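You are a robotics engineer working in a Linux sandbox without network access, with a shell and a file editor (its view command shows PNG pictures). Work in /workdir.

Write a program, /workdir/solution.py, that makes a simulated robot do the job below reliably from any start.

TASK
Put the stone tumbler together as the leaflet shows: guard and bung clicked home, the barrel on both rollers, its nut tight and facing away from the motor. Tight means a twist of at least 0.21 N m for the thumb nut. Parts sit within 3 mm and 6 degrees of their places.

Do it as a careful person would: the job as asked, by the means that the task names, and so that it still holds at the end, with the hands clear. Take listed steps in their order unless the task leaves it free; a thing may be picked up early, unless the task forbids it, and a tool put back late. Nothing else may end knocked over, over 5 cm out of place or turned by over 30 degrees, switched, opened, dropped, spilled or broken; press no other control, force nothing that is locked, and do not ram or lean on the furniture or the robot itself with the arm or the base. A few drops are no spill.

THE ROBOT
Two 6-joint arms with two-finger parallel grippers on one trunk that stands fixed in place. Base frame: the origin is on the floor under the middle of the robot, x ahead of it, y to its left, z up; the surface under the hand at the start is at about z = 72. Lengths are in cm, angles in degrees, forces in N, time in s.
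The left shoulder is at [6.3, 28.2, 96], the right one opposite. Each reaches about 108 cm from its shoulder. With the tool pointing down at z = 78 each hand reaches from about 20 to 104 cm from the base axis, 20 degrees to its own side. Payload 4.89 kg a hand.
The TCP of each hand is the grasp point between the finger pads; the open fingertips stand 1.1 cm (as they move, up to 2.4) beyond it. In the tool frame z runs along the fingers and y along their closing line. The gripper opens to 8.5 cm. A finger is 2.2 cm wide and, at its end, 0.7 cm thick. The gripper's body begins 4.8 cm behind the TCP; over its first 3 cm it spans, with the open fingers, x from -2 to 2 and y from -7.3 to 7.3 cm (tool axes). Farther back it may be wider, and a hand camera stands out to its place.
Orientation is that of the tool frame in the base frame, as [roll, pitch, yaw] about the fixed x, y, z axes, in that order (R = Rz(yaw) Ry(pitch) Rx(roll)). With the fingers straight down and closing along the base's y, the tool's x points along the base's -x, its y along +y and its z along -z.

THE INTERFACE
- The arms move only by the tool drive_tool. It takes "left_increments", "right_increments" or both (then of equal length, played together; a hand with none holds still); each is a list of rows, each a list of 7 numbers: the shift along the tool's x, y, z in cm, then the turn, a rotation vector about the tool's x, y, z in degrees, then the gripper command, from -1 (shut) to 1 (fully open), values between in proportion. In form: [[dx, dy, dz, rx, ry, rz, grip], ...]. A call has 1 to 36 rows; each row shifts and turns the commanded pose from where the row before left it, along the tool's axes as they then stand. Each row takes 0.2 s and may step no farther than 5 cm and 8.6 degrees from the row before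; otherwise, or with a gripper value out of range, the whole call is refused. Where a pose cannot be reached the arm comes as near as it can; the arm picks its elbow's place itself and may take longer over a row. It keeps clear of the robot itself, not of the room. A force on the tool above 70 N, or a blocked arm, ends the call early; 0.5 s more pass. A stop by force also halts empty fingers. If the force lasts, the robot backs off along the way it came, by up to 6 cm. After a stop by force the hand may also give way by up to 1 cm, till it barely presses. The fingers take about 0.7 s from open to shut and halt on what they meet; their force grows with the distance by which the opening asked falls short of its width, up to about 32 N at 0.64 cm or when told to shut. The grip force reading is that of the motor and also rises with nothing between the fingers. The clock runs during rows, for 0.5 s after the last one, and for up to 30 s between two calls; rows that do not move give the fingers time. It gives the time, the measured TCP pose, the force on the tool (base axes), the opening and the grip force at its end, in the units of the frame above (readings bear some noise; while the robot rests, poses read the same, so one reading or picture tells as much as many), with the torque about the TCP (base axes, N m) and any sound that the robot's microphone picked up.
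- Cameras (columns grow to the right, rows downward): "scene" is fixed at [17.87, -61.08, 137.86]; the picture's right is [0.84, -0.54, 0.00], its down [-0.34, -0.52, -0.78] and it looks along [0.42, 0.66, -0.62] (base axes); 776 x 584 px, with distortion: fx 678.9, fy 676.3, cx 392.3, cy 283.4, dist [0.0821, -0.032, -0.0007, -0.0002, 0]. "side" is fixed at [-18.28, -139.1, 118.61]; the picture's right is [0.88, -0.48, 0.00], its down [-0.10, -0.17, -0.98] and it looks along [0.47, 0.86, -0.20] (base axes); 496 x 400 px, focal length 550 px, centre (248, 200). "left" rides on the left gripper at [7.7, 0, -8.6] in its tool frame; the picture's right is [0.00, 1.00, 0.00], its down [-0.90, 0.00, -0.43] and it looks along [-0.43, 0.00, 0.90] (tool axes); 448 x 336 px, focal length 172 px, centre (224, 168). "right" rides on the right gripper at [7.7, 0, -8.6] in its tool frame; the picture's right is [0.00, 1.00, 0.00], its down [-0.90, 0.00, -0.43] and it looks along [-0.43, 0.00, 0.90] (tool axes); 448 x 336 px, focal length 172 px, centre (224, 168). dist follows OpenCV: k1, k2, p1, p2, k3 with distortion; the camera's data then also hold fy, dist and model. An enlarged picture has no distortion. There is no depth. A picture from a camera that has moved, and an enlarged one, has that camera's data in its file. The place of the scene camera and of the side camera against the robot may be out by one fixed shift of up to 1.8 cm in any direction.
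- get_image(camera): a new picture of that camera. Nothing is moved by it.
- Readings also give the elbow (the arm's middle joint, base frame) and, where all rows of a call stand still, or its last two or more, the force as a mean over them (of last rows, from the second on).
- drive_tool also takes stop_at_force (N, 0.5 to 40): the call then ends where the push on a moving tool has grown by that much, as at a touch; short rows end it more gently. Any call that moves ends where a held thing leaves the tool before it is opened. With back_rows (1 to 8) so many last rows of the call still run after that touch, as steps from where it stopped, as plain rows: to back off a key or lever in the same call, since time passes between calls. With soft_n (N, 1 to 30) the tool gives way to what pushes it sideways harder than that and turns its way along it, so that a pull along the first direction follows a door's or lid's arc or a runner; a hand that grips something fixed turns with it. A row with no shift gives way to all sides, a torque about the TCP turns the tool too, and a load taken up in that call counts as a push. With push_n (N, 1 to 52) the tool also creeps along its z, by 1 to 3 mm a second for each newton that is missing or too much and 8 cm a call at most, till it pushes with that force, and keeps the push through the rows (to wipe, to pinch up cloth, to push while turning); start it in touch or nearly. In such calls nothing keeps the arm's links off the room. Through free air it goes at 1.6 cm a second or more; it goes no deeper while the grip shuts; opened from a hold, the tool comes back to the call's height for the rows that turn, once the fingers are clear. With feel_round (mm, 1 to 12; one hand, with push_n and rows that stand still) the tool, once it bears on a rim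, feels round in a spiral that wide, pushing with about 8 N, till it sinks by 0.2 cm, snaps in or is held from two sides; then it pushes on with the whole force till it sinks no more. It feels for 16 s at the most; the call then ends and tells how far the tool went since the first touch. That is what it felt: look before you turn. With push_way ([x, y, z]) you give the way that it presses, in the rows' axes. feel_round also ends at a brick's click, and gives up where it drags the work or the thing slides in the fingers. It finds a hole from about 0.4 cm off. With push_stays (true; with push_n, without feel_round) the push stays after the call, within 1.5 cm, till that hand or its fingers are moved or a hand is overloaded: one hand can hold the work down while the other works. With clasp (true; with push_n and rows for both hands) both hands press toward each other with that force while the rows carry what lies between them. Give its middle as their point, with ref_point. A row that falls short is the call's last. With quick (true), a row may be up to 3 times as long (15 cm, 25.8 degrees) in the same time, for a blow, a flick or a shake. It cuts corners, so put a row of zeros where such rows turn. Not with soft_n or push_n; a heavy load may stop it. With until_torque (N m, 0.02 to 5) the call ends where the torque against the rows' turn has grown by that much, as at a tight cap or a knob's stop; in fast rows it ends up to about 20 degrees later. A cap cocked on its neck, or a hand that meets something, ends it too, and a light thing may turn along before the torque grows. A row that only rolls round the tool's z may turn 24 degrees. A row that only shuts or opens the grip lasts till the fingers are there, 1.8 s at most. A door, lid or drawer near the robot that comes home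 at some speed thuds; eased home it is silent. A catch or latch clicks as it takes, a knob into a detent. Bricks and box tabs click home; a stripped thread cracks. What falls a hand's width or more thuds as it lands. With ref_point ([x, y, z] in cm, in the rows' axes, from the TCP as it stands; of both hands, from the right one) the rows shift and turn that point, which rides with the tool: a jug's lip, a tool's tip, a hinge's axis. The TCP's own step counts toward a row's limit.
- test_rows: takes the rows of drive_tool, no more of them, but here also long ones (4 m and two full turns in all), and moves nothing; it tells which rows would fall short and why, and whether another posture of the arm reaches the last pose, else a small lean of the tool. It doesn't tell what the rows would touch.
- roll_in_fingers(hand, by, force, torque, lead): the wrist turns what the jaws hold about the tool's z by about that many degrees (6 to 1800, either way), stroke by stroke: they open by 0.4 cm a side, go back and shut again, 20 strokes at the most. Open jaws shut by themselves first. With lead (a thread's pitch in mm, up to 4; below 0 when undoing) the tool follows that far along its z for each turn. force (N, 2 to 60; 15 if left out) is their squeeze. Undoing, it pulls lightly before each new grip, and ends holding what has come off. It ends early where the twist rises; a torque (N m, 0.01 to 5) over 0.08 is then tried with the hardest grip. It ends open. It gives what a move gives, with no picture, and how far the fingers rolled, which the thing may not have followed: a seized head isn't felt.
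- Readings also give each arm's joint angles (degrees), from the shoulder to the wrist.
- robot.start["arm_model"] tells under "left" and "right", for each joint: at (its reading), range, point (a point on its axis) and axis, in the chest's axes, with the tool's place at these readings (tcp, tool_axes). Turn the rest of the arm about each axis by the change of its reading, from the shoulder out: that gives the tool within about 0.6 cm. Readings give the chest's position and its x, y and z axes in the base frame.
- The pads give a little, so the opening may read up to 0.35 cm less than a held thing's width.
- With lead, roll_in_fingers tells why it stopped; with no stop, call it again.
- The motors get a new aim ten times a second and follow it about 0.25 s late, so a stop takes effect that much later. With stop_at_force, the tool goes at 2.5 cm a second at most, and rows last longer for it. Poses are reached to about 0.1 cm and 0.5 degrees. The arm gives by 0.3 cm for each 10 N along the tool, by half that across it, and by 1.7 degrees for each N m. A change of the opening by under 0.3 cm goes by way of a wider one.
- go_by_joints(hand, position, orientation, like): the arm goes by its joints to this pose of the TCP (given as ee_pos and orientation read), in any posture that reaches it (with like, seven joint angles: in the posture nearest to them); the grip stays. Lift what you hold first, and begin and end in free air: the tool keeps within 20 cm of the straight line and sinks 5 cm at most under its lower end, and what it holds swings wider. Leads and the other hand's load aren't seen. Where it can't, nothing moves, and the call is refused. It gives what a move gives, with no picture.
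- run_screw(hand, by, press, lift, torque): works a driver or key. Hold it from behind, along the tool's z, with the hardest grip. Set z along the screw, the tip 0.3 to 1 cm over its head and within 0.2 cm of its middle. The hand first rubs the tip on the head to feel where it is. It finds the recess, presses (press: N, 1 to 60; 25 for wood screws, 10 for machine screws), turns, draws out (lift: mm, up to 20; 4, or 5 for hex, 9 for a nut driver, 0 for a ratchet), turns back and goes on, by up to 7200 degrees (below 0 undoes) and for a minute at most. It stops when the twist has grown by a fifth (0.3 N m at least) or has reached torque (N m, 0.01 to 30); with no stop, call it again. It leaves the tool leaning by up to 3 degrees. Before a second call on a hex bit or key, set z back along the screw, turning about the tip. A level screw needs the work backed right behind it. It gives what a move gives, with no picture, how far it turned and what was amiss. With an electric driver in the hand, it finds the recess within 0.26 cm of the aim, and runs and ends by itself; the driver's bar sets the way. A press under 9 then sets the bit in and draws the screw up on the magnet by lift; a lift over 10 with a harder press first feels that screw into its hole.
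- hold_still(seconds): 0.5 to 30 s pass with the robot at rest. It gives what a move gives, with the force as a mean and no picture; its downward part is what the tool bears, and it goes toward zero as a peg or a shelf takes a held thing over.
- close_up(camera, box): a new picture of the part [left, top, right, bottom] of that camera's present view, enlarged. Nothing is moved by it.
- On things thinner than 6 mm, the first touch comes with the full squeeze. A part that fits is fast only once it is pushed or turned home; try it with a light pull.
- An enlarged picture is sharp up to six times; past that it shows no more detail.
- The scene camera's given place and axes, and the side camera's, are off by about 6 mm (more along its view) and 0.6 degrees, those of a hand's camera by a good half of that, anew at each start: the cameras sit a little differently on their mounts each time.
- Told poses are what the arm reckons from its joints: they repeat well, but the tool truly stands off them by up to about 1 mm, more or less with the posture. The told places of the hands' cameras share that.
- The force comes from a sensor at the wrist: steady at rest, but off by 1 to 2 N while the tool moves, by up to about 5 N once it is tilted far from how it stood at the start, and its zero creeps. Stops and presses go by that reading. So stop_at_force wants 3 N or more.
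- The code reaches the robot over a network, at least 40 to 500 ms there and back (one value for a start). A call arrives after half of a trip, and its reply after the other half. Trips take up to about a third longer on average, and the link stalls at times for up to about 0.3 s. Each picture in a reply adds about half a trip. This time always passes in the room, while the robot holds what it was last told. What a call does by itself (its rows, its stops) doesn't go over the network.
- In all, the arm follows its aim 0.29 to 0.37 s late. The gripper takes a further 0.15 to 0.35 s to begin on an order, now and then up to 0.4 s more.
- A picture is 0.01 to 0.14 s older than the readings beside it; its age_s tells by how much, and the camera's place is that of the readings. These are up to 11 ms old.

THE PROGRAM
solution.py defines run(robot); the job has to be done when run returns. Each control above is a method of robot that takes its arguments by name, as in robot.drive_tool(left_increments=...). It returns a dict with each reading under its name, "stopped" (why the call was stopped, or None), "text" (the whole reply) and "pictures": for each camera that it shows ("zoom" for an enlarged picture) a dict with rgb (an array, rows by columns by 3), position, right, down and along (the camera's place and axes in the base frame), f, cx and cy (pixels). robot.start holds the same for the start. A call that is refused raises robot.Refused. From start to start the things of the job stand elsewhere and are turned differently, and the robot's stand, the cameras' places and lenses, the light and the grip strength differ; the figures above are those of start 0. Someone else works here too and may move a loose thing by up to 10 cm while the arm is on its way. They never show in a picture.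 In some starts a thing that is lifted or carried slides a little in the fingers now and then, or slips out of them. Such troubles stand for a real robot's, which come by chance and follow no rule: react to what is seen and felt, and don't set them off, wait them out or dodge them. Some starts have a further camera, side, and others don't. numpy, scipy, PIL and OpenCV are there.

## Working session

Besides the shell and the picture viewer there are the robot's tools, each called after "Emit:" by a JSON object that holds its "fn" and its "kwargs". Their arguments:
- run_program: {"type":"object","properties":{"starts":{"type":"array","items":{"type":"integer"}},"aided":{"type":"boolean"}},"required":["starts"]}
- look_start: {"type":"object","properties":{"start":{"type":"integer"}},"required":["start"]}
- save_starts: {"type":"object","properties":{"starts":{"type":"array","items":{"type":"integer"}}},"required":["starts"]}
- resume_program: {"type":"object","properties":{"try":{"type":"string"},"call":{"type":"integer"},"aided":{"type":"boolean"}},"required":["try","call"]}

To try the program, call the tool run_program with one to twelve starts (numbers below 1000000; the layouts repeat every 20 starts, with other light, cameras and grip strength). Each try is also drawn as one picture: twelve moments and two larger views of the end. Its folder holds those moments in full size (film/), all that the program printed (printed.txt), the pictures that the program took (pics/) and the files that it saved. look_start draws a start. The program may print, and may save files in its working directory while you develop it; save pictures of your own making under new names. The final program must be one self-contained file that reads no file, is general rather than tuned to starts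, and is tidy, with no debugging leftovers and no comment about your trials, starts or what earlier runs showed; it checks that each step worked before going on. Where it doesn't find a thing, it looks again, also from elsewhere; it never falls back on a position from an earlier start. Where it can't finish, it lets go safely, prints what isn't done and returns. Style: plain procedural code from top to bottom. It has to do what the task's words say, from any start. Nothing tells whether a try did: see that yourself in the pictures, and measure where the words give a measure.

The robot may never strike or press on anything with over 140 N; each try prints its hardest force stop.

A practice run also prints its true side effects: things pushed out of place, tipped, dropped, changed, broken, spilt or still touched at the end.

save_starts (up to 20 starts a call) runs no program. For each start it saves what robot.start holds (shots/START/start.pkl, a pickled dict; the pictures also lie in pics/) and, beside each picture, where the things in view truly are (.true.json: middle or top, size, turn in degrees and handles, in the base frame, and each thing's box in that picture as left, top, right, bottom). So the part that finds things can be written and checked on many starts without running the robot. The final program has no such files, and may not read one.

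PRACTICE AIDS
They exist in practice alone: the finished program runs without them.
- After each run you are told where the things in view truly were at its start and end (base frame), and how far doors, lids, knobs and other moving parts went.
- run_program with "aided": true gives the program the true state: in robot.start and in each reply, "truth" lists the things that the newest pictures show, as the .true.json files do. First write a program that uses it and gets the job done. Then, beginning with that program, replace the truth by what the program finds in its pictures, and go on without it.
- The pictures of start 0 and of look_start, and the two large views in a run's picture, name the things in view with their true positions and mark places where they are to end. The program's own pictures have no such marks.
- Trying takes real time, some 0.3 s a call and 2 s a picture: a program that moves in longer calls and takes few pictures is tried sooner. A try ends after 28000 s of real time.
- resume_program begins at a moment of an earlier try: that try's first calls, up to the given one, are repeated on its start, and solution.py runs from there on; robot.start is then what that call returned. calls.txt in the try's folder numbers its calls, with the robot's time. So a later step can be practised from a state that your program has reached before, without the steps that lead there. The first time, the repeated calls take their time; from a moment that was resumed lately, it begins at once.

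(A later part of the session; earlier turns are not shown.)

Emit:
{"fn": "run_program", "kwargs": {"starts": [200,201,202,203,204,205,206,207], "aided": true}}

```text
start 200: the program ran to its end; ended at 2048 s after 1125 calls; force stops 0; side effects: tb barrel was dropped, not set down; tb bung was dropped, not set down; tb lid was dropped, not set down; picture: runs/048_start200/film.png
truly, at the start (base frame, cm): bearing block middle [51.6, 6.8, 73.4], turned -29.0 degrees; bearing block middle [83.1, 5.1, 73.4], turned -167.0 degrees; bearing block middle [55.6, 26.2, 73.4], turned -95.0 degrees; bearing block middle [60.8, -1.8, 73.4], turned 141.0 degrees; geared roller middle [77.1, 41.1, 74.5], turned -108.0 degrees; plain roller middle [76.2, 34.7, 74.5], turned -108.0 degrees; tumbler barrel middle [79.0, -17.7, 77.0], turned -21.0 degrees; barrel lid middle [59.5, -23.5, 73.2], turned -67.0 degrees; gear guard middle [59.8, 33.3, 75.3], turned -47.0 degrees; rubber bung middle [61.1, -9.3, 73.7], turned 4.0 degrees; thumb nut middle [58.1, -36.3, 72.8], turned -14.0 degrees; roller cradle middle [77.2, 37.8, 73.2], turned -108.0 degrees; tumbler frame middle [71.5, 11.3, 76.7], turned -90.0 degrees
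truly, at the end (base frame, cm): bearing block middle [64.9, 13.3, 76.9], turned -76.0 degrees; bearing block middle [71.2, 14.9, 76.9], turned 104.0 degrees; bearing block middle [68.4, -1.3, 76.9], turned 104.0 degrees; bearing block middle [74.8, 0.3, 76.9], turned 104.0 degrees; geared roller middle [66.3, 7.1, 77.6], turned -166.0 degrees; plain roller middle [73.0, 7.7, 77.6], turned 14.0 degrees; tumbler barrel middle [69.8, 7.0, 82.0], turned -166.0 degrees; barrel lid middle [71.1, 1.5, 82.0], turned -166.0 degrees; gear guard middle [65.0, 16.6, 78.3], turned -76.0 degrees; rubber bung middle [71.2, 1.2, 82.0], turned -167.0 degrees; thumb nut middle [44.0, -34.2, 72.8], turned 1.0 degrees; sample mailer left inner wall middle [44.5, -63.3, 72.1], turned to 0.0 degrees (shut 90.0, open 0.0); marble sample middle [54.0, -55.0, 72.8], turned -86.0 degrees; sample mailer left wall top middle [44.5, -66.5, 72.1], turned to 0.0 degrees (shut 90.0, open 0.0); sample mailer left front ear middle [36.1, -70.5, 72.1], turned to -0.0 degrees (shut 90.0, open 0.0); sample mailer left outer wall middle [44.5, -69.7, 72.1], turned to -0.0 degrees (shut 90.0, open 0.0)
truly, parts that move: sample mailer left inner wall turns from 90 (shut) to 0 (open) degrees: 0 at the start, 0 to 0 on the way, 0 at the end; sample mailer left wall top turns from 90 (shut) to 0 (open) degrees: 0 at the start, 0 to 0 on the way, 0 at the end; sample mailer left front ear turns from 90 (shut) to 0 (open) degrees: -0 at the start, -0 to -0 on the way, -0 at the end; sample mailer left outer wall turns from 90 (shut) to 0 (open) degrees: -0 at the start, -0 to -0 on the way, -0 at the end
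DONE 1125 calls 1722 s

start 201: the program ran to its end; ended at 2469 s after 1178 calls; force stops 0; side effects: tb lid was dropped, not set down; tb bung was dropped, not set down; tb nut was dropped, not set down; picture: runs/048_start201/film.png
truly, at the start (base frame, cm): bearing block middle [37.6, 13.7, 73.4], turned 71.0 degrees; bearing block middle [60.5, -17.8, 73.4], turned 135.0 degrees; bearing block middle [31.1, 15.7, 73.4], turned -168.0 degrees; bearing block middle [28.0, -2.0, 73.4], turned -109.0 degrees; geared roller middle [59.3, 40.4, 74.5], turned -111.0 degrees; plain roller middle [58.1, 34.0, 74.5], turned -111.0 degrees; tumbler barrel middle [29.3, -21.6, 77.0], turned -172.0 degrees; barrel lid middle [53.4, -32.0, 73.2], turned -114.0 degrees; gear guard middle [69.4, 13.4, 75.3], turned -179.0 degrees; rubber bung middle [41.3, -22.8, 73.7], turned 87.0 degrees; thumb nut middle [57.1, -12.8, 72.8], turned 143.0 degrees; tumbler frame middle [56.5, 6.3, 76.7], turned -90.0 degrees; roller cradle middle [59.3, 37.1, 73.2], turned -111.0 degrees; leaflet middle [82.9, 4.0, 85.3], turned -90.0 degrees
truly, at the end (base frame, cm): bearing block middle [57.0, 9.8, 76.9], turned 101.0 degrees; bearing block middle [50.6, 8.6, 76.9], turned 101.0 degrees; bearing block middle [53.4, -6.2, 76.9], turned 101.0 degrees; bearing block middle [59.8, -5.0, 76.9], turned -79.0 degrees; geared roller middle [51.8, 2.2, 77.6], turned -169.0 degrees; plain roller middle [58.4, 2.5, 77.6], turned -169.0 degrees; tumbler barrel middle [55.2, 2.1, 82.1], turned -169.0 degrees; barrel lid middle [56.2, -3.5, 82.0], turned -169.0 degrees; gear guard middle [50.9, 11.9, 78.3], turned -80.0 degrees; rubber bung middle [56.3, -3.8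, 82.1], turned 11.0 degrees; thumb nut middle [58.7, -10.4, 72.8], turned -14.0 degrees; marble sample middle [39.0, -60.0, 72.8], turned -86.0 degrees; marble sample middle [46.5, -60.0, 72.8], turned -95.0 degrees; sample mailer left inner wall middle [29.5, -68.3, 72.1], turned to 0.0 degrees (shut 90.0, open 0.0); marble sample middle [54.0, -60.0, 72.8], turned -87.0 degrees; sample mailer left wall top middle [29.5, -71.5, 72.1], turned to 0.0 degrees (shut 90.0, open 0.0)
truly, parts that move: sample mailer left inner wall turns from 90 (shut) to 0 (open) degrees: 0 at the start, 0 to 0 on the way, 0 at the end; sample mailer left wall top turns from 90 (shut) to 0 (open) degrees: 0 at the start, 0 to 0 on the way, 0 at the end
DONE 1178 calls 2154 s

start 202: the program ran to its end; ended at 1123 s after 631 calls; force stops 0; side effects: none; picture: runs/048_start202/film.png
truly, at the start (base frame, cm): bearing block middle [78.7, 23.3, 73.4], turned 95.0 degrees; bearing block middle [44.8, 13.6, 73.4], turned -73.0 degrees; bearing block middle [58.3, -11.0, 73.4], turned -24.0 degrees; bearing block middle [55.2, -1.0, 73.4], turned -62.0 degrees; geared roller middle [61.5, 39.4, 74.5], turned -104.0 degrees; plain roller middle [60.9, 32.9, 74.5], turned -104.0 degrees; tumbler barrel middle [85.4, -26.8, 77.0], turned 172.0 degrees; barrel lid middle [69.9, -19.3, 73.2], turned -114.0 degrees; gear guard middle [48.0, -0.7, 75.3], turned -166.0 degrees; rubber bung middle [51.5, -30.1, 73.7], turned -114.0 degrees; thumb nut middle [68.3, -38.2, 72.8], turned 87.0 degrees; roller cradle middle [61.7, 36.1, 73.2], turned -104.0 degrees; tumbler frame middle [66.5, 6.3, 76.7], turned -90.0 degrees
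truly, at the end (base frame, cm): bearing block middle [69.7, 9.5, 76.9], turned 90.0 degrees; bearing block middle [63.3, 9.5, 76.9], turned -90.0 degrees; bearing block middle [69.7, -5.5, 76.9], turned -90.0 degrees; bearing block middle [63.3, -5.5, 76.9], turned -90.0 degrees; geared roller middle [63.3, 3.0, 77.6], turned 180.0 degrees; plain roller middle [69.8, 1.9, 77.6], turned 0.0 degrees; tumbler barrel middle [85.4, -26.8, 77.0], turned 172.0 degrees; barrel lid middle [69.9, -19.3, 73.2], turned -114.0 degrees; gear guard middle [23.1, -1.6, 6.0], turned -10.0 degrees; rubber bung middle [51.5, -30.1, 73.7], turned -114.0 degrees; thumb nut middle [68.3, -38.2, 72.8], turned 87.0 degrees; marble sample middle [49.0, -60.0, 72.8], turned -86.0 degrees; sample mailer left inner wall middle [39.5, -68.3, 72.1], turned to 0.0 degrees (shut 90.0, open 0.0); sample mailer left wall top middle [39.5, -71.5, 72.1], turned to 0.0 degrees (shut 90.0, open 0.0); marble sample middle [56.5, -60.0, 72.8], turned -95.0 degrees; sample mailer left outer wall middle [39.5, -74.7, 72.1], turned to -0.0 degrees (shut 90.0, open 0.0)
truly, parts that move: sample mailer left inner wall turns from 90 (shut) to 0 (open) degrees: 0 at the start, 0 to 0 on the way, 0 at the end; sample mailer left wall top turns from 90 (shut) to 0 (open) degrees: 0 at the start, 0 to 0 on the way, 0 at the end; sample mailer left outer wall turns from 90 (shut) to 0 (open) degrees: -0 at the start, -0 to -0 on the way, -0 at the end
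NOT DONE 631 calls 815 s

start 203: the program ran to its end; ended at 2519 s after 1285 calls; force stops 0; side effects: tb nut was dropped, not set down; tb barrel was dropped, not set down; tb lid was dropped, not set down; tb bung was dropped, not set down; picture: runs/048_start203/film.png
truly, at the start (base frame, cm): bearing block middle [38.6, -2.2, 73.4], turned -71.0 degrees; bearing block middle [44.5, -14.8, 73.4], turned -105.0 degrees; bearing block middle [44.9, -1.2, 73.4], turned -153.0 degrees; bearing block middle [50.3, 10.4, 73.4], turned -83.0 degrees; geared roller middle [65.4, 27.3, 74.5], turned -101.0 degrees; plain roller middle [65.3, 20.8, 74.5], turned -101.0 degrees; tumbler barrel middle [67.5, -21.2, 77.0], turned 78.0 degrees; barrel lid middle [53.0, -41.1, 73.2], turned 37.0 degrees; gear guard middle [66.1, 36.6, 75.3], turned 153.0 degrees; rubber bung middle [55.2, -20.1, 73.7], turned -146.0 degrees; thumb nut middle [50.0, -10.4, 72.8], turned 129.0 degrees; leaflet middle [84.2, -9.3, 85.3], turned -91.0 degrees; roller cradle middle [65.9, 24.0, 73.2], turned -101.0 degrees; tumbler frame middle [61.5, 1.3, 76.7], turned -90.0 degrees
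truly, at the end (base frame, cm): bearing block middle [64.8, -10.0, 76.9], turned 96.0 degrees; bearing block middle [56.8, 4.2, 76.9], turned 96.0 degrees; bearing block middle [58.3, -10.7, 76.9], turned 96.0 degrees; bearing block middle [63.3, 4.9, 76.9], turned -84.0 degrees; geared roller middle [57.4, -2.2, 77.6], turned -174.0 degrees; plain roller middle [64.1, -2.5, 77.6], turned 6.0 degrees; tumbler barrel middle [60.8, -2.7, 82.0], turned 6.0 degrees; barrel lid middle [61.3, -8.4, 82.0], turned 6.0 degrees; gear guard middle [57.4, 7.4, 78.3], turned -84.0 degrees; rubber bung middle [61.4, -8.7, 82.0], turned -174.0 degrees; thumb nut middle [36.1, -32.1, 72.8], turned 104.0 degrees; marble sample middle [44.0, -65.0, 72.8], turned -86.0 degrees; marble sample middle [51.5, -65.0, 72.8], turned -95.0 degrees; sample mailer left inner wall middle [34.5, -73.3, 72.1], turned to 0.0 degrees (shut 90.0, open 0.0); sample mailer left wall top middle [34.5, -76.5, 72.1], turned to 0.0 degrees (shut 90.0, open 0.0); marble sample middle [59.0, -65.0, 72.8], turned -87.0 degrees
truly, parts that move: sample mailer left inner wall turns from 90 (shut) to 0 (open) degrees: 0 at the start, 0 to 0 on the way, 0 at the end; sample mailer left wall top turns from 90 (shut) to 0 (open) degrees: 0 at the start, 0 to 0 on the way, 0 at the end; sample mailer left back ear turns from 90 (shut) to 0 (open) degrees: 0 at the start, 0 to 0 on the way, 0 at the end
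DONE 1285 calls 2201 s

start 204: the program ran to its end; ended at 2020 s after 1098 calls; force stops 0; side effects: none; picture: runs/048_start204/film.png
truly, at the start (base frame, cm): bearing block middle [48.3, -6.6, 73.4], turned -166.0 degrees; bearing block middle [38.1, 16.1, 73.4], turned -61.0 degrees; bearing block middle [33.2, 30.5, 73.4], turned 163.0 degrees; bearing block middle [26.9, -16.5, 73.4], turned -79.0 degrees; geared roller middle [42.9, 42.5, 74.5], turned -65.0 degrees; plain roller middle [46.6, 37.1, 74.5], turned -65.0 degrees; tumbler barrel middle [58.4, -14.0, 77.0], turned -100.0 degrees; barrel lid middle [49.8, -27.8, 73.2], turned 147.0 degrees; gear guard middle [32.3, 20.5, 75.3], turned 4.0 degrees; rubber bung middle [40.4, -12.3, 73.7], turned -178.0 degrees; thumb nut middle [73.9, -23.6, 72.8], turned 31.0 degrees; roller cradle middle [45.2, 40.1, 73.2], turned -65.0 degrees; tumbler frame middle [56.5, 11.3, 76.7], turned -90.0 degrees; leaflet middle [82.7, 2.6, 85.3], turned -89.0 degrees
truly, at the end (base frame, cm): bearing block middle [59.4, 0.5, 76.9], turned -76.0 degrees; bearing block middle [49.5, 13.4, 76.9], turned -76.0 degrees; bearing block middle [53.1, -1.1, 76.9], turned 104.0 degrees; bearing block middle [55.8, 15.0, 76.9], turned -76.0 degrees; geared roller middle [51.0, 7.2, 77.6], turned 14.0 degrees; plain roller middle [57.6, 7.9, 77.6], turned 14.0 degrees; tumbler barrel middle [54.4, 7.1, 82.0], turned -166.0 degrees; barrel lid middle [55.8, 1.5, 82.0], turned 14.0 degrees; gear guard middle [49.6, 16.7, 78.3], turned -76.0 degrees; rubber bung middle [55.9, 1.3, 82.0], turned 14.0 degrees; thumb nut middle [36.2, -32.1, 72.8], turned 1.0 degrees; marble sample middle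 [39.0, -55.0, 72.8], turned -86.0 degrees; roller cradle middle [45.2, 40.2, 73.2], turned -66.0 degrees; marble sample middle [46.5, -55.0, 72.8], turned -95.0 degrees; sample mailer left inner wall middle [29.5, -63.3, 72.1], turned to 0.0 degrees (shut 90.0, open 0.0); sample mailer left wall top middle [29.5, -66.5, 72.1], turned to 0.0 degrees (shut 90.0, open 0.0)
truly, parts that move: sample mailer left inner wall turns from 90 (shut) to 0 (open) degrees: 0 at the start, 0 to 0 on the way, 0 at the end; sample mailer left wall top turns from 90 (shut) to 0 (open) degrees: 0 at the start, 0 to 0 on the way, 0 at the end
DONE 1098 calls 1852 s

start 205: the program ran to its end; ended at 2487 s after 1197 calls; force stops 0; side effects: tb lid was dropped, not set down; tb bung was dropped, not set down; tb nut was dropped, not set down; picture: runs/048_start205/film.png
truly, at the start (base frame, cm): bearing block middle [40.6, 19.2, 73.4], turned 40.0 degrees; bearing block middle [37.3, 15.1, 73.4], turned -89.0 degrees; bearing block middle [71.1, 18.0, 73.4], turned -4.0 degrees; bearing block middle [48.1, -13.7, 73.4], turned -159.0 degrees; geared roller middle [61.0, 33.5, 74.5], turned -117.0 degrees; plain roller middle [59.0, 27.3, 74.5], turned -117.0 degrees; tumbler barrel middle [86.8, -29.7, 77.0], turned -21.0 degrees; barrel lid middle [49.8, -44.9, 73.2], turned 83.0 degrees; gear guard middle [47.9, 16.7, 75.3], turned -175.0 degrees; rubber bung middle [41.8, 2.6, 73.7], turned 126.0 degrees; thumb nut middle [62.1, -20.8, 72.8], turned 10.0 degrees; roller cradle middle [60.5, 30.2, 73.2], turned -117.0 degrees; tumbler frame middle [61.5, 1.3, 76.7], turned -90.0 degrees; leaflet middle [86.6, 2.1, 85.3], turned -91.0 degrees
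truly, at the end (base frame, cm): bearing block middle [64.7, -10.2, 76.9], turned -85.0 degrees; bearing block middle [57.0, 4.2, 76.9], turned -85.0 degrees; bearing block middle [58.2, -10.7, 76.9], turned -85.0 degrees; bearing block middle [63.4, 4.8, 76.9], turned 95.0 degrees; geared roller middle [57.4, -2.1, 77.6], turned -175.0 degrees; plain roller middle [64.1, -2.6, 77.6], turned -175.0 degrees; tumbler barrel middle [60.8, -2.8, 82.1], turned 5.0 degrees; barrel lid middle [61.3, -8.5, 82.0], turned 5.0 degrees; gear guard middle [57.6, 7.4, 78.3], turned -85.0 degrees; rubber bung middle [61.4, -8.7, 82.1], turned 5.0 degrees; thumb nut middle [36.1, -32.1, 72.8], turned -76.0 degrees; marble sample middle [44.0, -65.0, 72.8], turned -86.0 degrees; marble sample middle [51.5, -65.0, 72.8], turned -95.0 degrees; sample mailer left inner wall middle [34.5, -73.3, 72.1], turned to 0.0 degrees (shut 90.0, open 0.0); sample mailer left wall top middle [34.5, -76.5, 72.1], turned to 0.0 degrees (shut 90.0, open 0.0); roller cradle middle [60.5, 30.1, 73.2], turned -117.0 degrees
truly, parts that move: sample mailer left inner wall turns from 90 (shut) to 0 (open) degrees: 0 at the start, 0 to 0 on the way, 0 at the end; sample mailer left wall top turns from 90 (shut) to 0 (open) degrees: 0 at the start, 0 to 0 on the way, 0 at the end
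DONE 1197 calls 2163 s

start 206: the program ran to its end; ended at 2704 s after 1444 calls; force stops 0; side effects: none; picture: runs/048_start206/film.png
truly, at the start (base frame, cm): bearing block middle [41.9, -0.9, 73.4], turned -80.0 degrees; bearing block middle [43.8, -7.9, 73.4], turned 145.0 degrees; bearing block middle [66.5, 3.3, 73.4], turned 114.0 degrees; bearing block middle [35.8, 6.3, 73.4], turned -18.0 degrees; geared roller middle [57.4, 42.8, 74.5], turned -92.0 degrees; plain roller middle [58.3, 36.4, 74.5], turned -92.0 degrees; tumbler barrel middle [54.6, -11.0, 77.0], turned 153.0 degrees; barrel lid middle [48.7, -25.5, 73.2], turned -143.0 degrees; gear guard middle [43.6, 24.8, 75.3], turned -48.0 degrees; rubber bung middle [30.5, -6.5, 73.7], turned 169.0 degrees; thumb nut middle [65.1, -13.5, 72.8], turned -61.0 degrees; roller cradle middle [58.4, 39.6, 73.2], turned -92.0 degrees; leaflet middle [79.6, 10.3, 85.3], turned -91.0 degrees; tumbler frame middle [56.5, 11.3, 76.7], turned -90.0 degrees
truly, at the end (base frame, cm): bearing block middle [55.7, 14.8, 76.9], turned -74.0 degrees; bearing block middle [59.8, 0.4, 76.9], turned -74.0 degrees; bearing block middle [49.4, 13.0, 77.0], turned 106.0 degrees; bearing block middle [53.5, -1.6, 77.3], turned -74.0 degrees; geared roller middle [57.5, 8.6, 77.6], turned 16.0 degrees; plain roller middle [67.8, 11.9, 73.1], turned 179.0 degrees; tumbler barrel middle [53.0, 4.9, 79.5], turned 18.0 degrees; barrel lid middle [48.7, -25.5, 73.2], turned -143.0 degrees; gear guard middle [49.4, 16.3, 78.3], turned -74.0 degrees; rubber bung middle [30.5, -6.5, 73.7], turned 169.0 degrees; thumb nut middle [65.1, -13.5, 72.8], turned -61.0 degrees; marble sample middle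 [39.0, -55.0, 72.8], turned -86.0 degrees; marble sample middle [46.5, -55.0, 72.8], turned -95.0 degrees; sample mailer left inner wall middle [29.5, -63.3, 72.1], turned to 0.0 degrees (shut 90.0, open 0.0); sample mailer left wall top middle [29.5, -66.5, 72.1], turned to 0.0 degrees (shut 90.0, open 0.0); marble sample middle [54.0, -55.0, 72.8], turned -87.0 degrees
truly, parts that move: sample mailer left lid wing turns from 90 (shut) to 0 (open) degrees: 0 at the start, 0 to 0 on the way, 0 at the end; sample mailer left back ear turns from 90 (shut) to 0 (open) degrees: 0 at the start, 0 to 0 on the way, 0 at the end; sample mailer tuck flap turns from 90 (shut) to 0 (open) degrees: -0 at the start, -0 to -0 on the way, -0 at the end; sample mailer lid turns from 90 (shut) to 0 (open) degrees: -0 at the start, -0 to -0 on the way, -0 at the end; sample mailer left inner wall turns from 90 (shut) to 0 (open) degrees: 0 at the start, 0 to 0 on the way, 0 at the end; sample mailer left wall top turns from 90 (shut) to 0 (open) degrees: 0 at the start, 0 to 0 on the way, 0 at the end
NOT DONE 1444 calls 2418 s

start 207: the program ran to its end; ended at 2379 s after 1070 calls; force stops 0; side effects: none; picture: runs/048_start207/film.png
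truly, at the start (base frame, cm): bearing block middle [66.7, -17.4, 73.4], turned -174.0 degrees; bearing block middle [39.9, 16.8, 73.4], turned -8.0 degrees; bearing block middle [58.4, -19.9, 73.4], turned 148.0 degrees; bearing block middle [35.5, 11.1, 73.4], turned -172.0 degrees; geared roller middle [55.2, 29.9, 74.5], turned -72.0 degrees; plain roller middle [58.3, 24.2, 74.5], turned -72.0 degrees; tumbler barrel middle [73.7, -31.3, 77.0], turned 75.0 degrees; barrel lid middle [49.6, -37.4, 73.2], turned 23.0 degrees; gear guard middle [46.7, -0.3, 75.3], turned 118.0 degrees; rubber bung middle [45.0, -11.4, 73.7], turned 126.0 degrees; thumb nut middle [56.8, -28.0, 72.8], turned -64.0 degrees; tumbler frame middle [61.5, 1.3, 76.7], turned -90.0 degrees; roller cradle middle [57.3, 27.3, 73.2], turned -72.0 degrees; leaflet middle [81.5, -0.1, 85.3], turned -89.0 degrees; marble sample middle [59.0, -65.0, 72.8], turned -87.0 degrees; marble sample middle [51.5, -65.0, 72.8], turned -95.0 degrees
truly, at the end (base frame, cm): bearing block middle [63.2, 4.8, 76.9], turned 96.0 degrees; bearing block middle [64.7, -10.1, 76.9], turned -84.0 degrees; bearing block middle [56.8, 4.1, 76.9], turned 96.0 degrees; bearing block middle [58.3, -10.9, 76.9], turned 96.0 degrees; geared roller middle [57.4, -2.5, 77.6], turned -174.0 degrees; plain roller middle [64.0, -2.6, 77.6], turned 6.0 degrees; tumbler barrel middle [60.7, -2.8, 82.1], turned 6.0 degrees; barrel lid middle [61.3, -8.5, 82.0], turned 6.0 degrees; gear guard middle [57.3, 7.3, 78.3], turned -84.0 degrees; rubber bung middle [61.3, -8.8, 82.1], turned 6.0 degrees; thumb nut middle [36.1, -32.1, 72.8], turned 36.0 degrees; marble sample middle [44.0, -65.0, 72.8], turned -86.0 degrees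; marble sample middle [51.5, -65.0, 72.8], turned -95.0 degrees; sample mailer left inner wall middle [34.5, -73.3, 72.1], turned to 0.0 degrees (shut 90.0, open 0.0); roller cradle middle [57.3, 27.2, 73.2], turned -72.0 degrees; sample mailer left wall top middle [34.5, -76.5, 72.1], turned to 0.0 degrees (shut 90.0, open 0.0)
truly, parts that move: sample mailer left back ear turns from 90 (shut) to 0 (open) degrees: 0 at the start, 0 to 0 on the way, 0 at the end; sample mailer left inner wall turns from 90 (shut) to 0 (open) degrees: 0 at the start, 0 to 0 on the way, 0 at the end; sample mailer left wall top turns from 90 (shut) to 0 (open) degrees: 0 at the start, 0 to 0 on the way, 0 at the end
DONE 1070 calls 1852 s
```

```bash
cd /workdir; ls runs | tail -30; cat runs/048_start202/log.txt | cut -c1-220 | tail -120
```

```text
041_start87
041_start97
042_start61
042_start63
042_start66
043_start61
044_start63
044_start68
045_start100
045_start101
045_start102
045_start103
045_start104
045_start105
045_start106
045_start107
045_start108
045_start109
045_start98
045_start99
046_start100
047_start100
048_start200
048_start201
048_start202
048_start203
048_start204
048_start205
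048_start206
048_start207
[126] gripped block 1 2.41 2.40 38.30 0.00
[131] options [0.79 0.79 0.79 0.78 0.78 0.78 0.79 0.79 0.79 0.78 0.77 0.77 0.79 0.77 0.77]
[131] held block 1 [-0.02  0.1   0.  ] [ 0.03 -0.02 -0.03] 0.79
[132] frame [-0.01 -0.02 -0.  ] 1.00
[137] lowered [-0.04 -0.02 -0.01]
[145] frame [ 0.01  0.   -0.  ] 0.92
[145] seat block 1 [ 0.02 -0.01  0.  ] [ 0.16 -0.09  0.04] 0.96
== block 1 done at call 145, clock 267.0 real 171
[150] match block 2 [44.83 13.62 72.05] 17.09 0.39 0.98
[152] match block 2 [44.83 13.63 72.05] 17.08 0.39 0.96
[162] gripped block 2 2.41 2.40 37.80 0.00
[167] options [0.82 0.82 0.82 0.83 0.83 0.83 0.82 0.82 0.82 0.82 0.82 0.83 0.82 0.81 0.83]
[167] held block 2 [0.02 0.1  0.  ] [ 0.01 -0.04 -0.  ] 0.82
[168] frame [-0.01 -0.02 -0.  ] 1.00
[173] lowered [-0.02  0.   -0.03]
[181] frame [-0.  0. -0.] 1.00
[181] seat block 2 [ 0.03  0.01 -0.  ] [-0.01 -0.06 -0.02] 0.92
== block 2 done at call 181, clock 324.6 real 210
[186] match block 3 [ 58.36 -10.91  72.04] 65.63 0.43 0.94
[188] match block 3 [ 58.36 -10.87  72.04] 65.73 0.43 0.99
[198] gripped block 3 1.59 1.60 37.70 0.00
[200]   drive_tool: None ['heard: thud']
[200]      TRUTH block 3 in hand off [ 2.26  0.81 11.46] at [58.8, -11.0, 73.4] yaw -26.0 tilt 0 (believed 0)
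[201]      TRUTH block 3  off [ -2.09  -1.3  -11.45] at [58.8, -11.0, 73.4] yaw -26.0 tilt 0 (believed 0)
DROP block 3 at [60.9  -9.69 87.07]
While fitting the block 3: dropped.
[208] frame located [-0.    0.03 -0.  ] [ 0.    0.   -0.11] 0.84
[219] anyhow block 3 [ 58.82 -10.9   73.34] 0.00 [0.89]
[219]   second
[220]      TRUTH block 3  off [-0.02 -0.1   0.06] at [58.8, -11.0, 73.4] yaw -26.0 tilt 0 (believed 0)
[225] match block 3 [ 58.82 -10.92  72.04] 63.79 0.46 1.00
[227] match block 3 [ 58.81 -10.9   72.04] 63.97 0.46 0.99
[237] gripped block 3 1.59 1.60 37.80 0.00
[242] options [0.87 0.87 0.87 0.9  0.9  0.9  0.91 0.91 0.91 0.91 0.91 0.9  0.91 0.91 0.9 ]
[242] held block 3 [-0.01 -0.04  0.01] [ 0.03  0.03 -0.06] 0.90
[243] frame [0.05 0.01 0.  ] 1.00
[248] lowered [ 0.02 -0.01  0.03]
[256] frame [0.02 0.01 0.  ] 0.96
[256] seat block 3 [-0.04 -0.03  0.  ] [ 0.08  0.21 -0.03] 0.96
== block 3 done at call 256, clock 474.6 real 342
[261] match block 4 [55.26 -0.91 72.05] 27.74 0.44 0.96
[263] match block 4 [55.26 -0.93 72.05] 27.85 0.43 0.99
[273] gripped block 4 1.59 1.60 38.00 0.00
[278] options [0.88 0.88 0.88 0.89 0.89 0.89 0.89 0.89 0.89 0.89 0.88 0.9  0.89 0.72 0.9 ]
[278] held block 4 [-0.01  0.06  0.  ] [ 0.03  0.01 -0.06] 0.88
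[279] frame [ 0.02 -0.02  0.  ] 0.96
[284] lowered [0.02 0.01 0.03]
[292] frame [-0.04 -0.   -0.  ] 0.96
[292] seat block 4 [-0.01 -0.03  0.  ] [ 0.01  0.08 -0.02] 0.88
== block 4 done at call 292, clock 530.0 real 381
[297] match geared roller [62.5  39.2  74.53] 165.47 0.53 0.73
[299] match geared roller [62.53 39.21 74.52] 165.72 0.55 0.78
[309] gripped geared roller 2.18 2.20 37.80 0.00
[311]   drive_tool: None ['heard: thud']
[311]      TRUTH geared roller in hand off [ 3.68  8.56 10.96] at [63.2, 40.5, 74.6] yaw -132.0 tilt 85 (believed 90)
[312]      TRUTH geared roller  off [  1.4    9.26 -10.92] at [63.2, 40.5, 74.6] yaw -132.0 tilt 85 (believed 90)
DROP geared roller at [62.7  30.63 87.12]
While fitting the geared roller: dropped.
[319] frame located [-0.03 -0.04 -0.  ] [0.   0.   0.04] 0.81
[329] anyhow geared roller [64.12 39.98 74.76] 94.67 [0.85]
[329]   second
[329] gear [0.89 0.01]
[331]      TRUTH geared roller  off [-0.02 -0.1  -0.07] at [63.2, 40.5, 74.6] yaw -132.0 tilt 85 (believed 95)
[334] match geared roller [64.12 39.99 74.76] 145.41 0.51 0.77
[336] match geared roller [64.12 39.98 74.76] 145.36 0.52 0.70
[343] gripped geared roller 2.15 2.20 37.90 4.67
[345]      TRUTH geared roller in hand off [0.05 0.   0.02] at [63.3, 3.2, 86.0] yaw 179.0 tilt 90 (believed 90)
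[348] options [0.84 0.84 0.84 0.82 0.82 0.82 0.86 0.86 0.86 0.86 0.86 0.86 0.86 0.73 0.73]
[348] held geared roller [0.05 0.06 0.  ] [ 0.   -0.04  0.  ] 0.84
[349] frame [ 0.    0.04 -0.  ] 0.99
[354] lowered [-0.07 -0.03 -0.05]
[361] frame [-0.05  0.01 -0.  ] 0.97
[361] seat geared roller [ 0.03 -0.08  0.01] [-0.15  0.17 -0.  ] 0.77
== geared roller done at call 361, clock 641.8 real 460
[366] match plain roller [60.97 33.05 74.52] 165.28 0.49 0.79
[368] match plain roller [61.   33.03 74.52] 165.99 0.55 0.80
[378] gripped plain roller 2.15 2.20 38.30 0.00
[380]      TRUTH plain roller in hand off [ 4.    4.19 10.39] at [60.9, 33.0, 74.5] yaw -104.0 tilt 90 (believed 90)
[381]      TRUTH plain roller  off [ -1.66   5.59 -10.37] at [60.9, 33.0, 74.5] yaw -104.0 tilt 90 (believed 90)
DROP plain roller at [62.57 27.37 86.46]
While fitting the plain roller: dropped.
[388] frame located [ 0.03 -0.04 -0.  ] [ 0.    0.   -0.02] 0.80
[398] anyhow plain roller [60.94 33.03 74.44] 89.89 [0.75]
[398]   second
[398] gear [0.   0.01]
[400]      TRUTH plain roller  off [-0.04 -0.03  0.06] at [60.9, 33.0, 74.5] yaw -104.0 tilt 90 (believed 90)
[403] match plain roller [60.93 33.02 74.44] -13.61 0.53 0.88
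[405] match plain roller [60.93 33.03 74.44] -13.77 0.53 0.77
[415] gripped plain roller 2.15 2.20 37.60 0.11
[420] options [0.86 0.86 0.86 0.83 0.83 0.83 0.86 0.86 0.86 0.86 0.85 0.85 0.86 0.88 0.88]
[420] held plain roller [-0.05 -0.08 -0.  ] [ 0.   -0.01  0.13] 0.86
[421] frame [ 0.01  0.01 -0.  ] 0.99
[426] lowered [ 0.02 -0.05  0.01]
[433] frame [0.02 0.02 0.  ] 0.91
[433] seat plain roller [ 0.06 -0.07  0.  ] [ 0.12 -0.11  0.  ] 0.85
== plain roller done at call 433, clock 759.9 real 548
[438] match guard [48.   -0.69 72.05] -76.37 0.60 0.93
[440] match guard [48.02 -0.67 72.05] -76.30 0.58 0.91
[450] gripped guard 1.59 1.60 37.70 0.00
[452]      TRUTH guard in hand off [18.52 34.52 15.5 ] at [22.8, 1.5, 73.2] yaw 12.0 tilt 49 (believed 0)
[453]   drive_tool: None ['heard: thud']
[453]      TRUTH guard  off [-37.68 -11.13 -82.52] at [23.4, -1.1, 6.1] yaw -3.0 tilt 79 (believed 0)
DROP guard at [60.93  9.76 92.85]
While fitting the guard: dropped.
[459] frame located [-0.02 -0.04  0.  ] [-0.    0.    0.03] 0.79
While fitting the guard: the guard is not to be seen.
[488] frame located [ 0.    0.01 -0.  ] [-0.    0.    0.01] 0.81
While fitting the guard: the guard is not to be seen.
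[514] frame located [ 0.02 -0.02  0.  ] [-0.    0.   -0.02] 0.82
While fitting the guard: the guard is not to be seen.
[538] frame located [-0.02  0.04 -0.  ] [ 0.    0.   -0.01] 0.82
While fitting the guard: the guard is not to be seen.
[562] frame located [ 0.02 -0.02 -0.  ] [0.   0.   0.05] 0.82
While fitting the guard: the guard is not to be seen.
[586] frame located [-0.03 -0.01 -0.  ] [-0.    0.   -0.09] 0.86
While fitting the guard: the guard is not to be seen.
[610] frame located [ 0.04  0.02 -0.  ] [0. 0. 0.] 0.82
While fitting the guard: the guard is not to be seen.
GAVE UP guard
Stopped: the guard could not be fitted. Not fitted: guard, barrel, bung, lid, nut.
```

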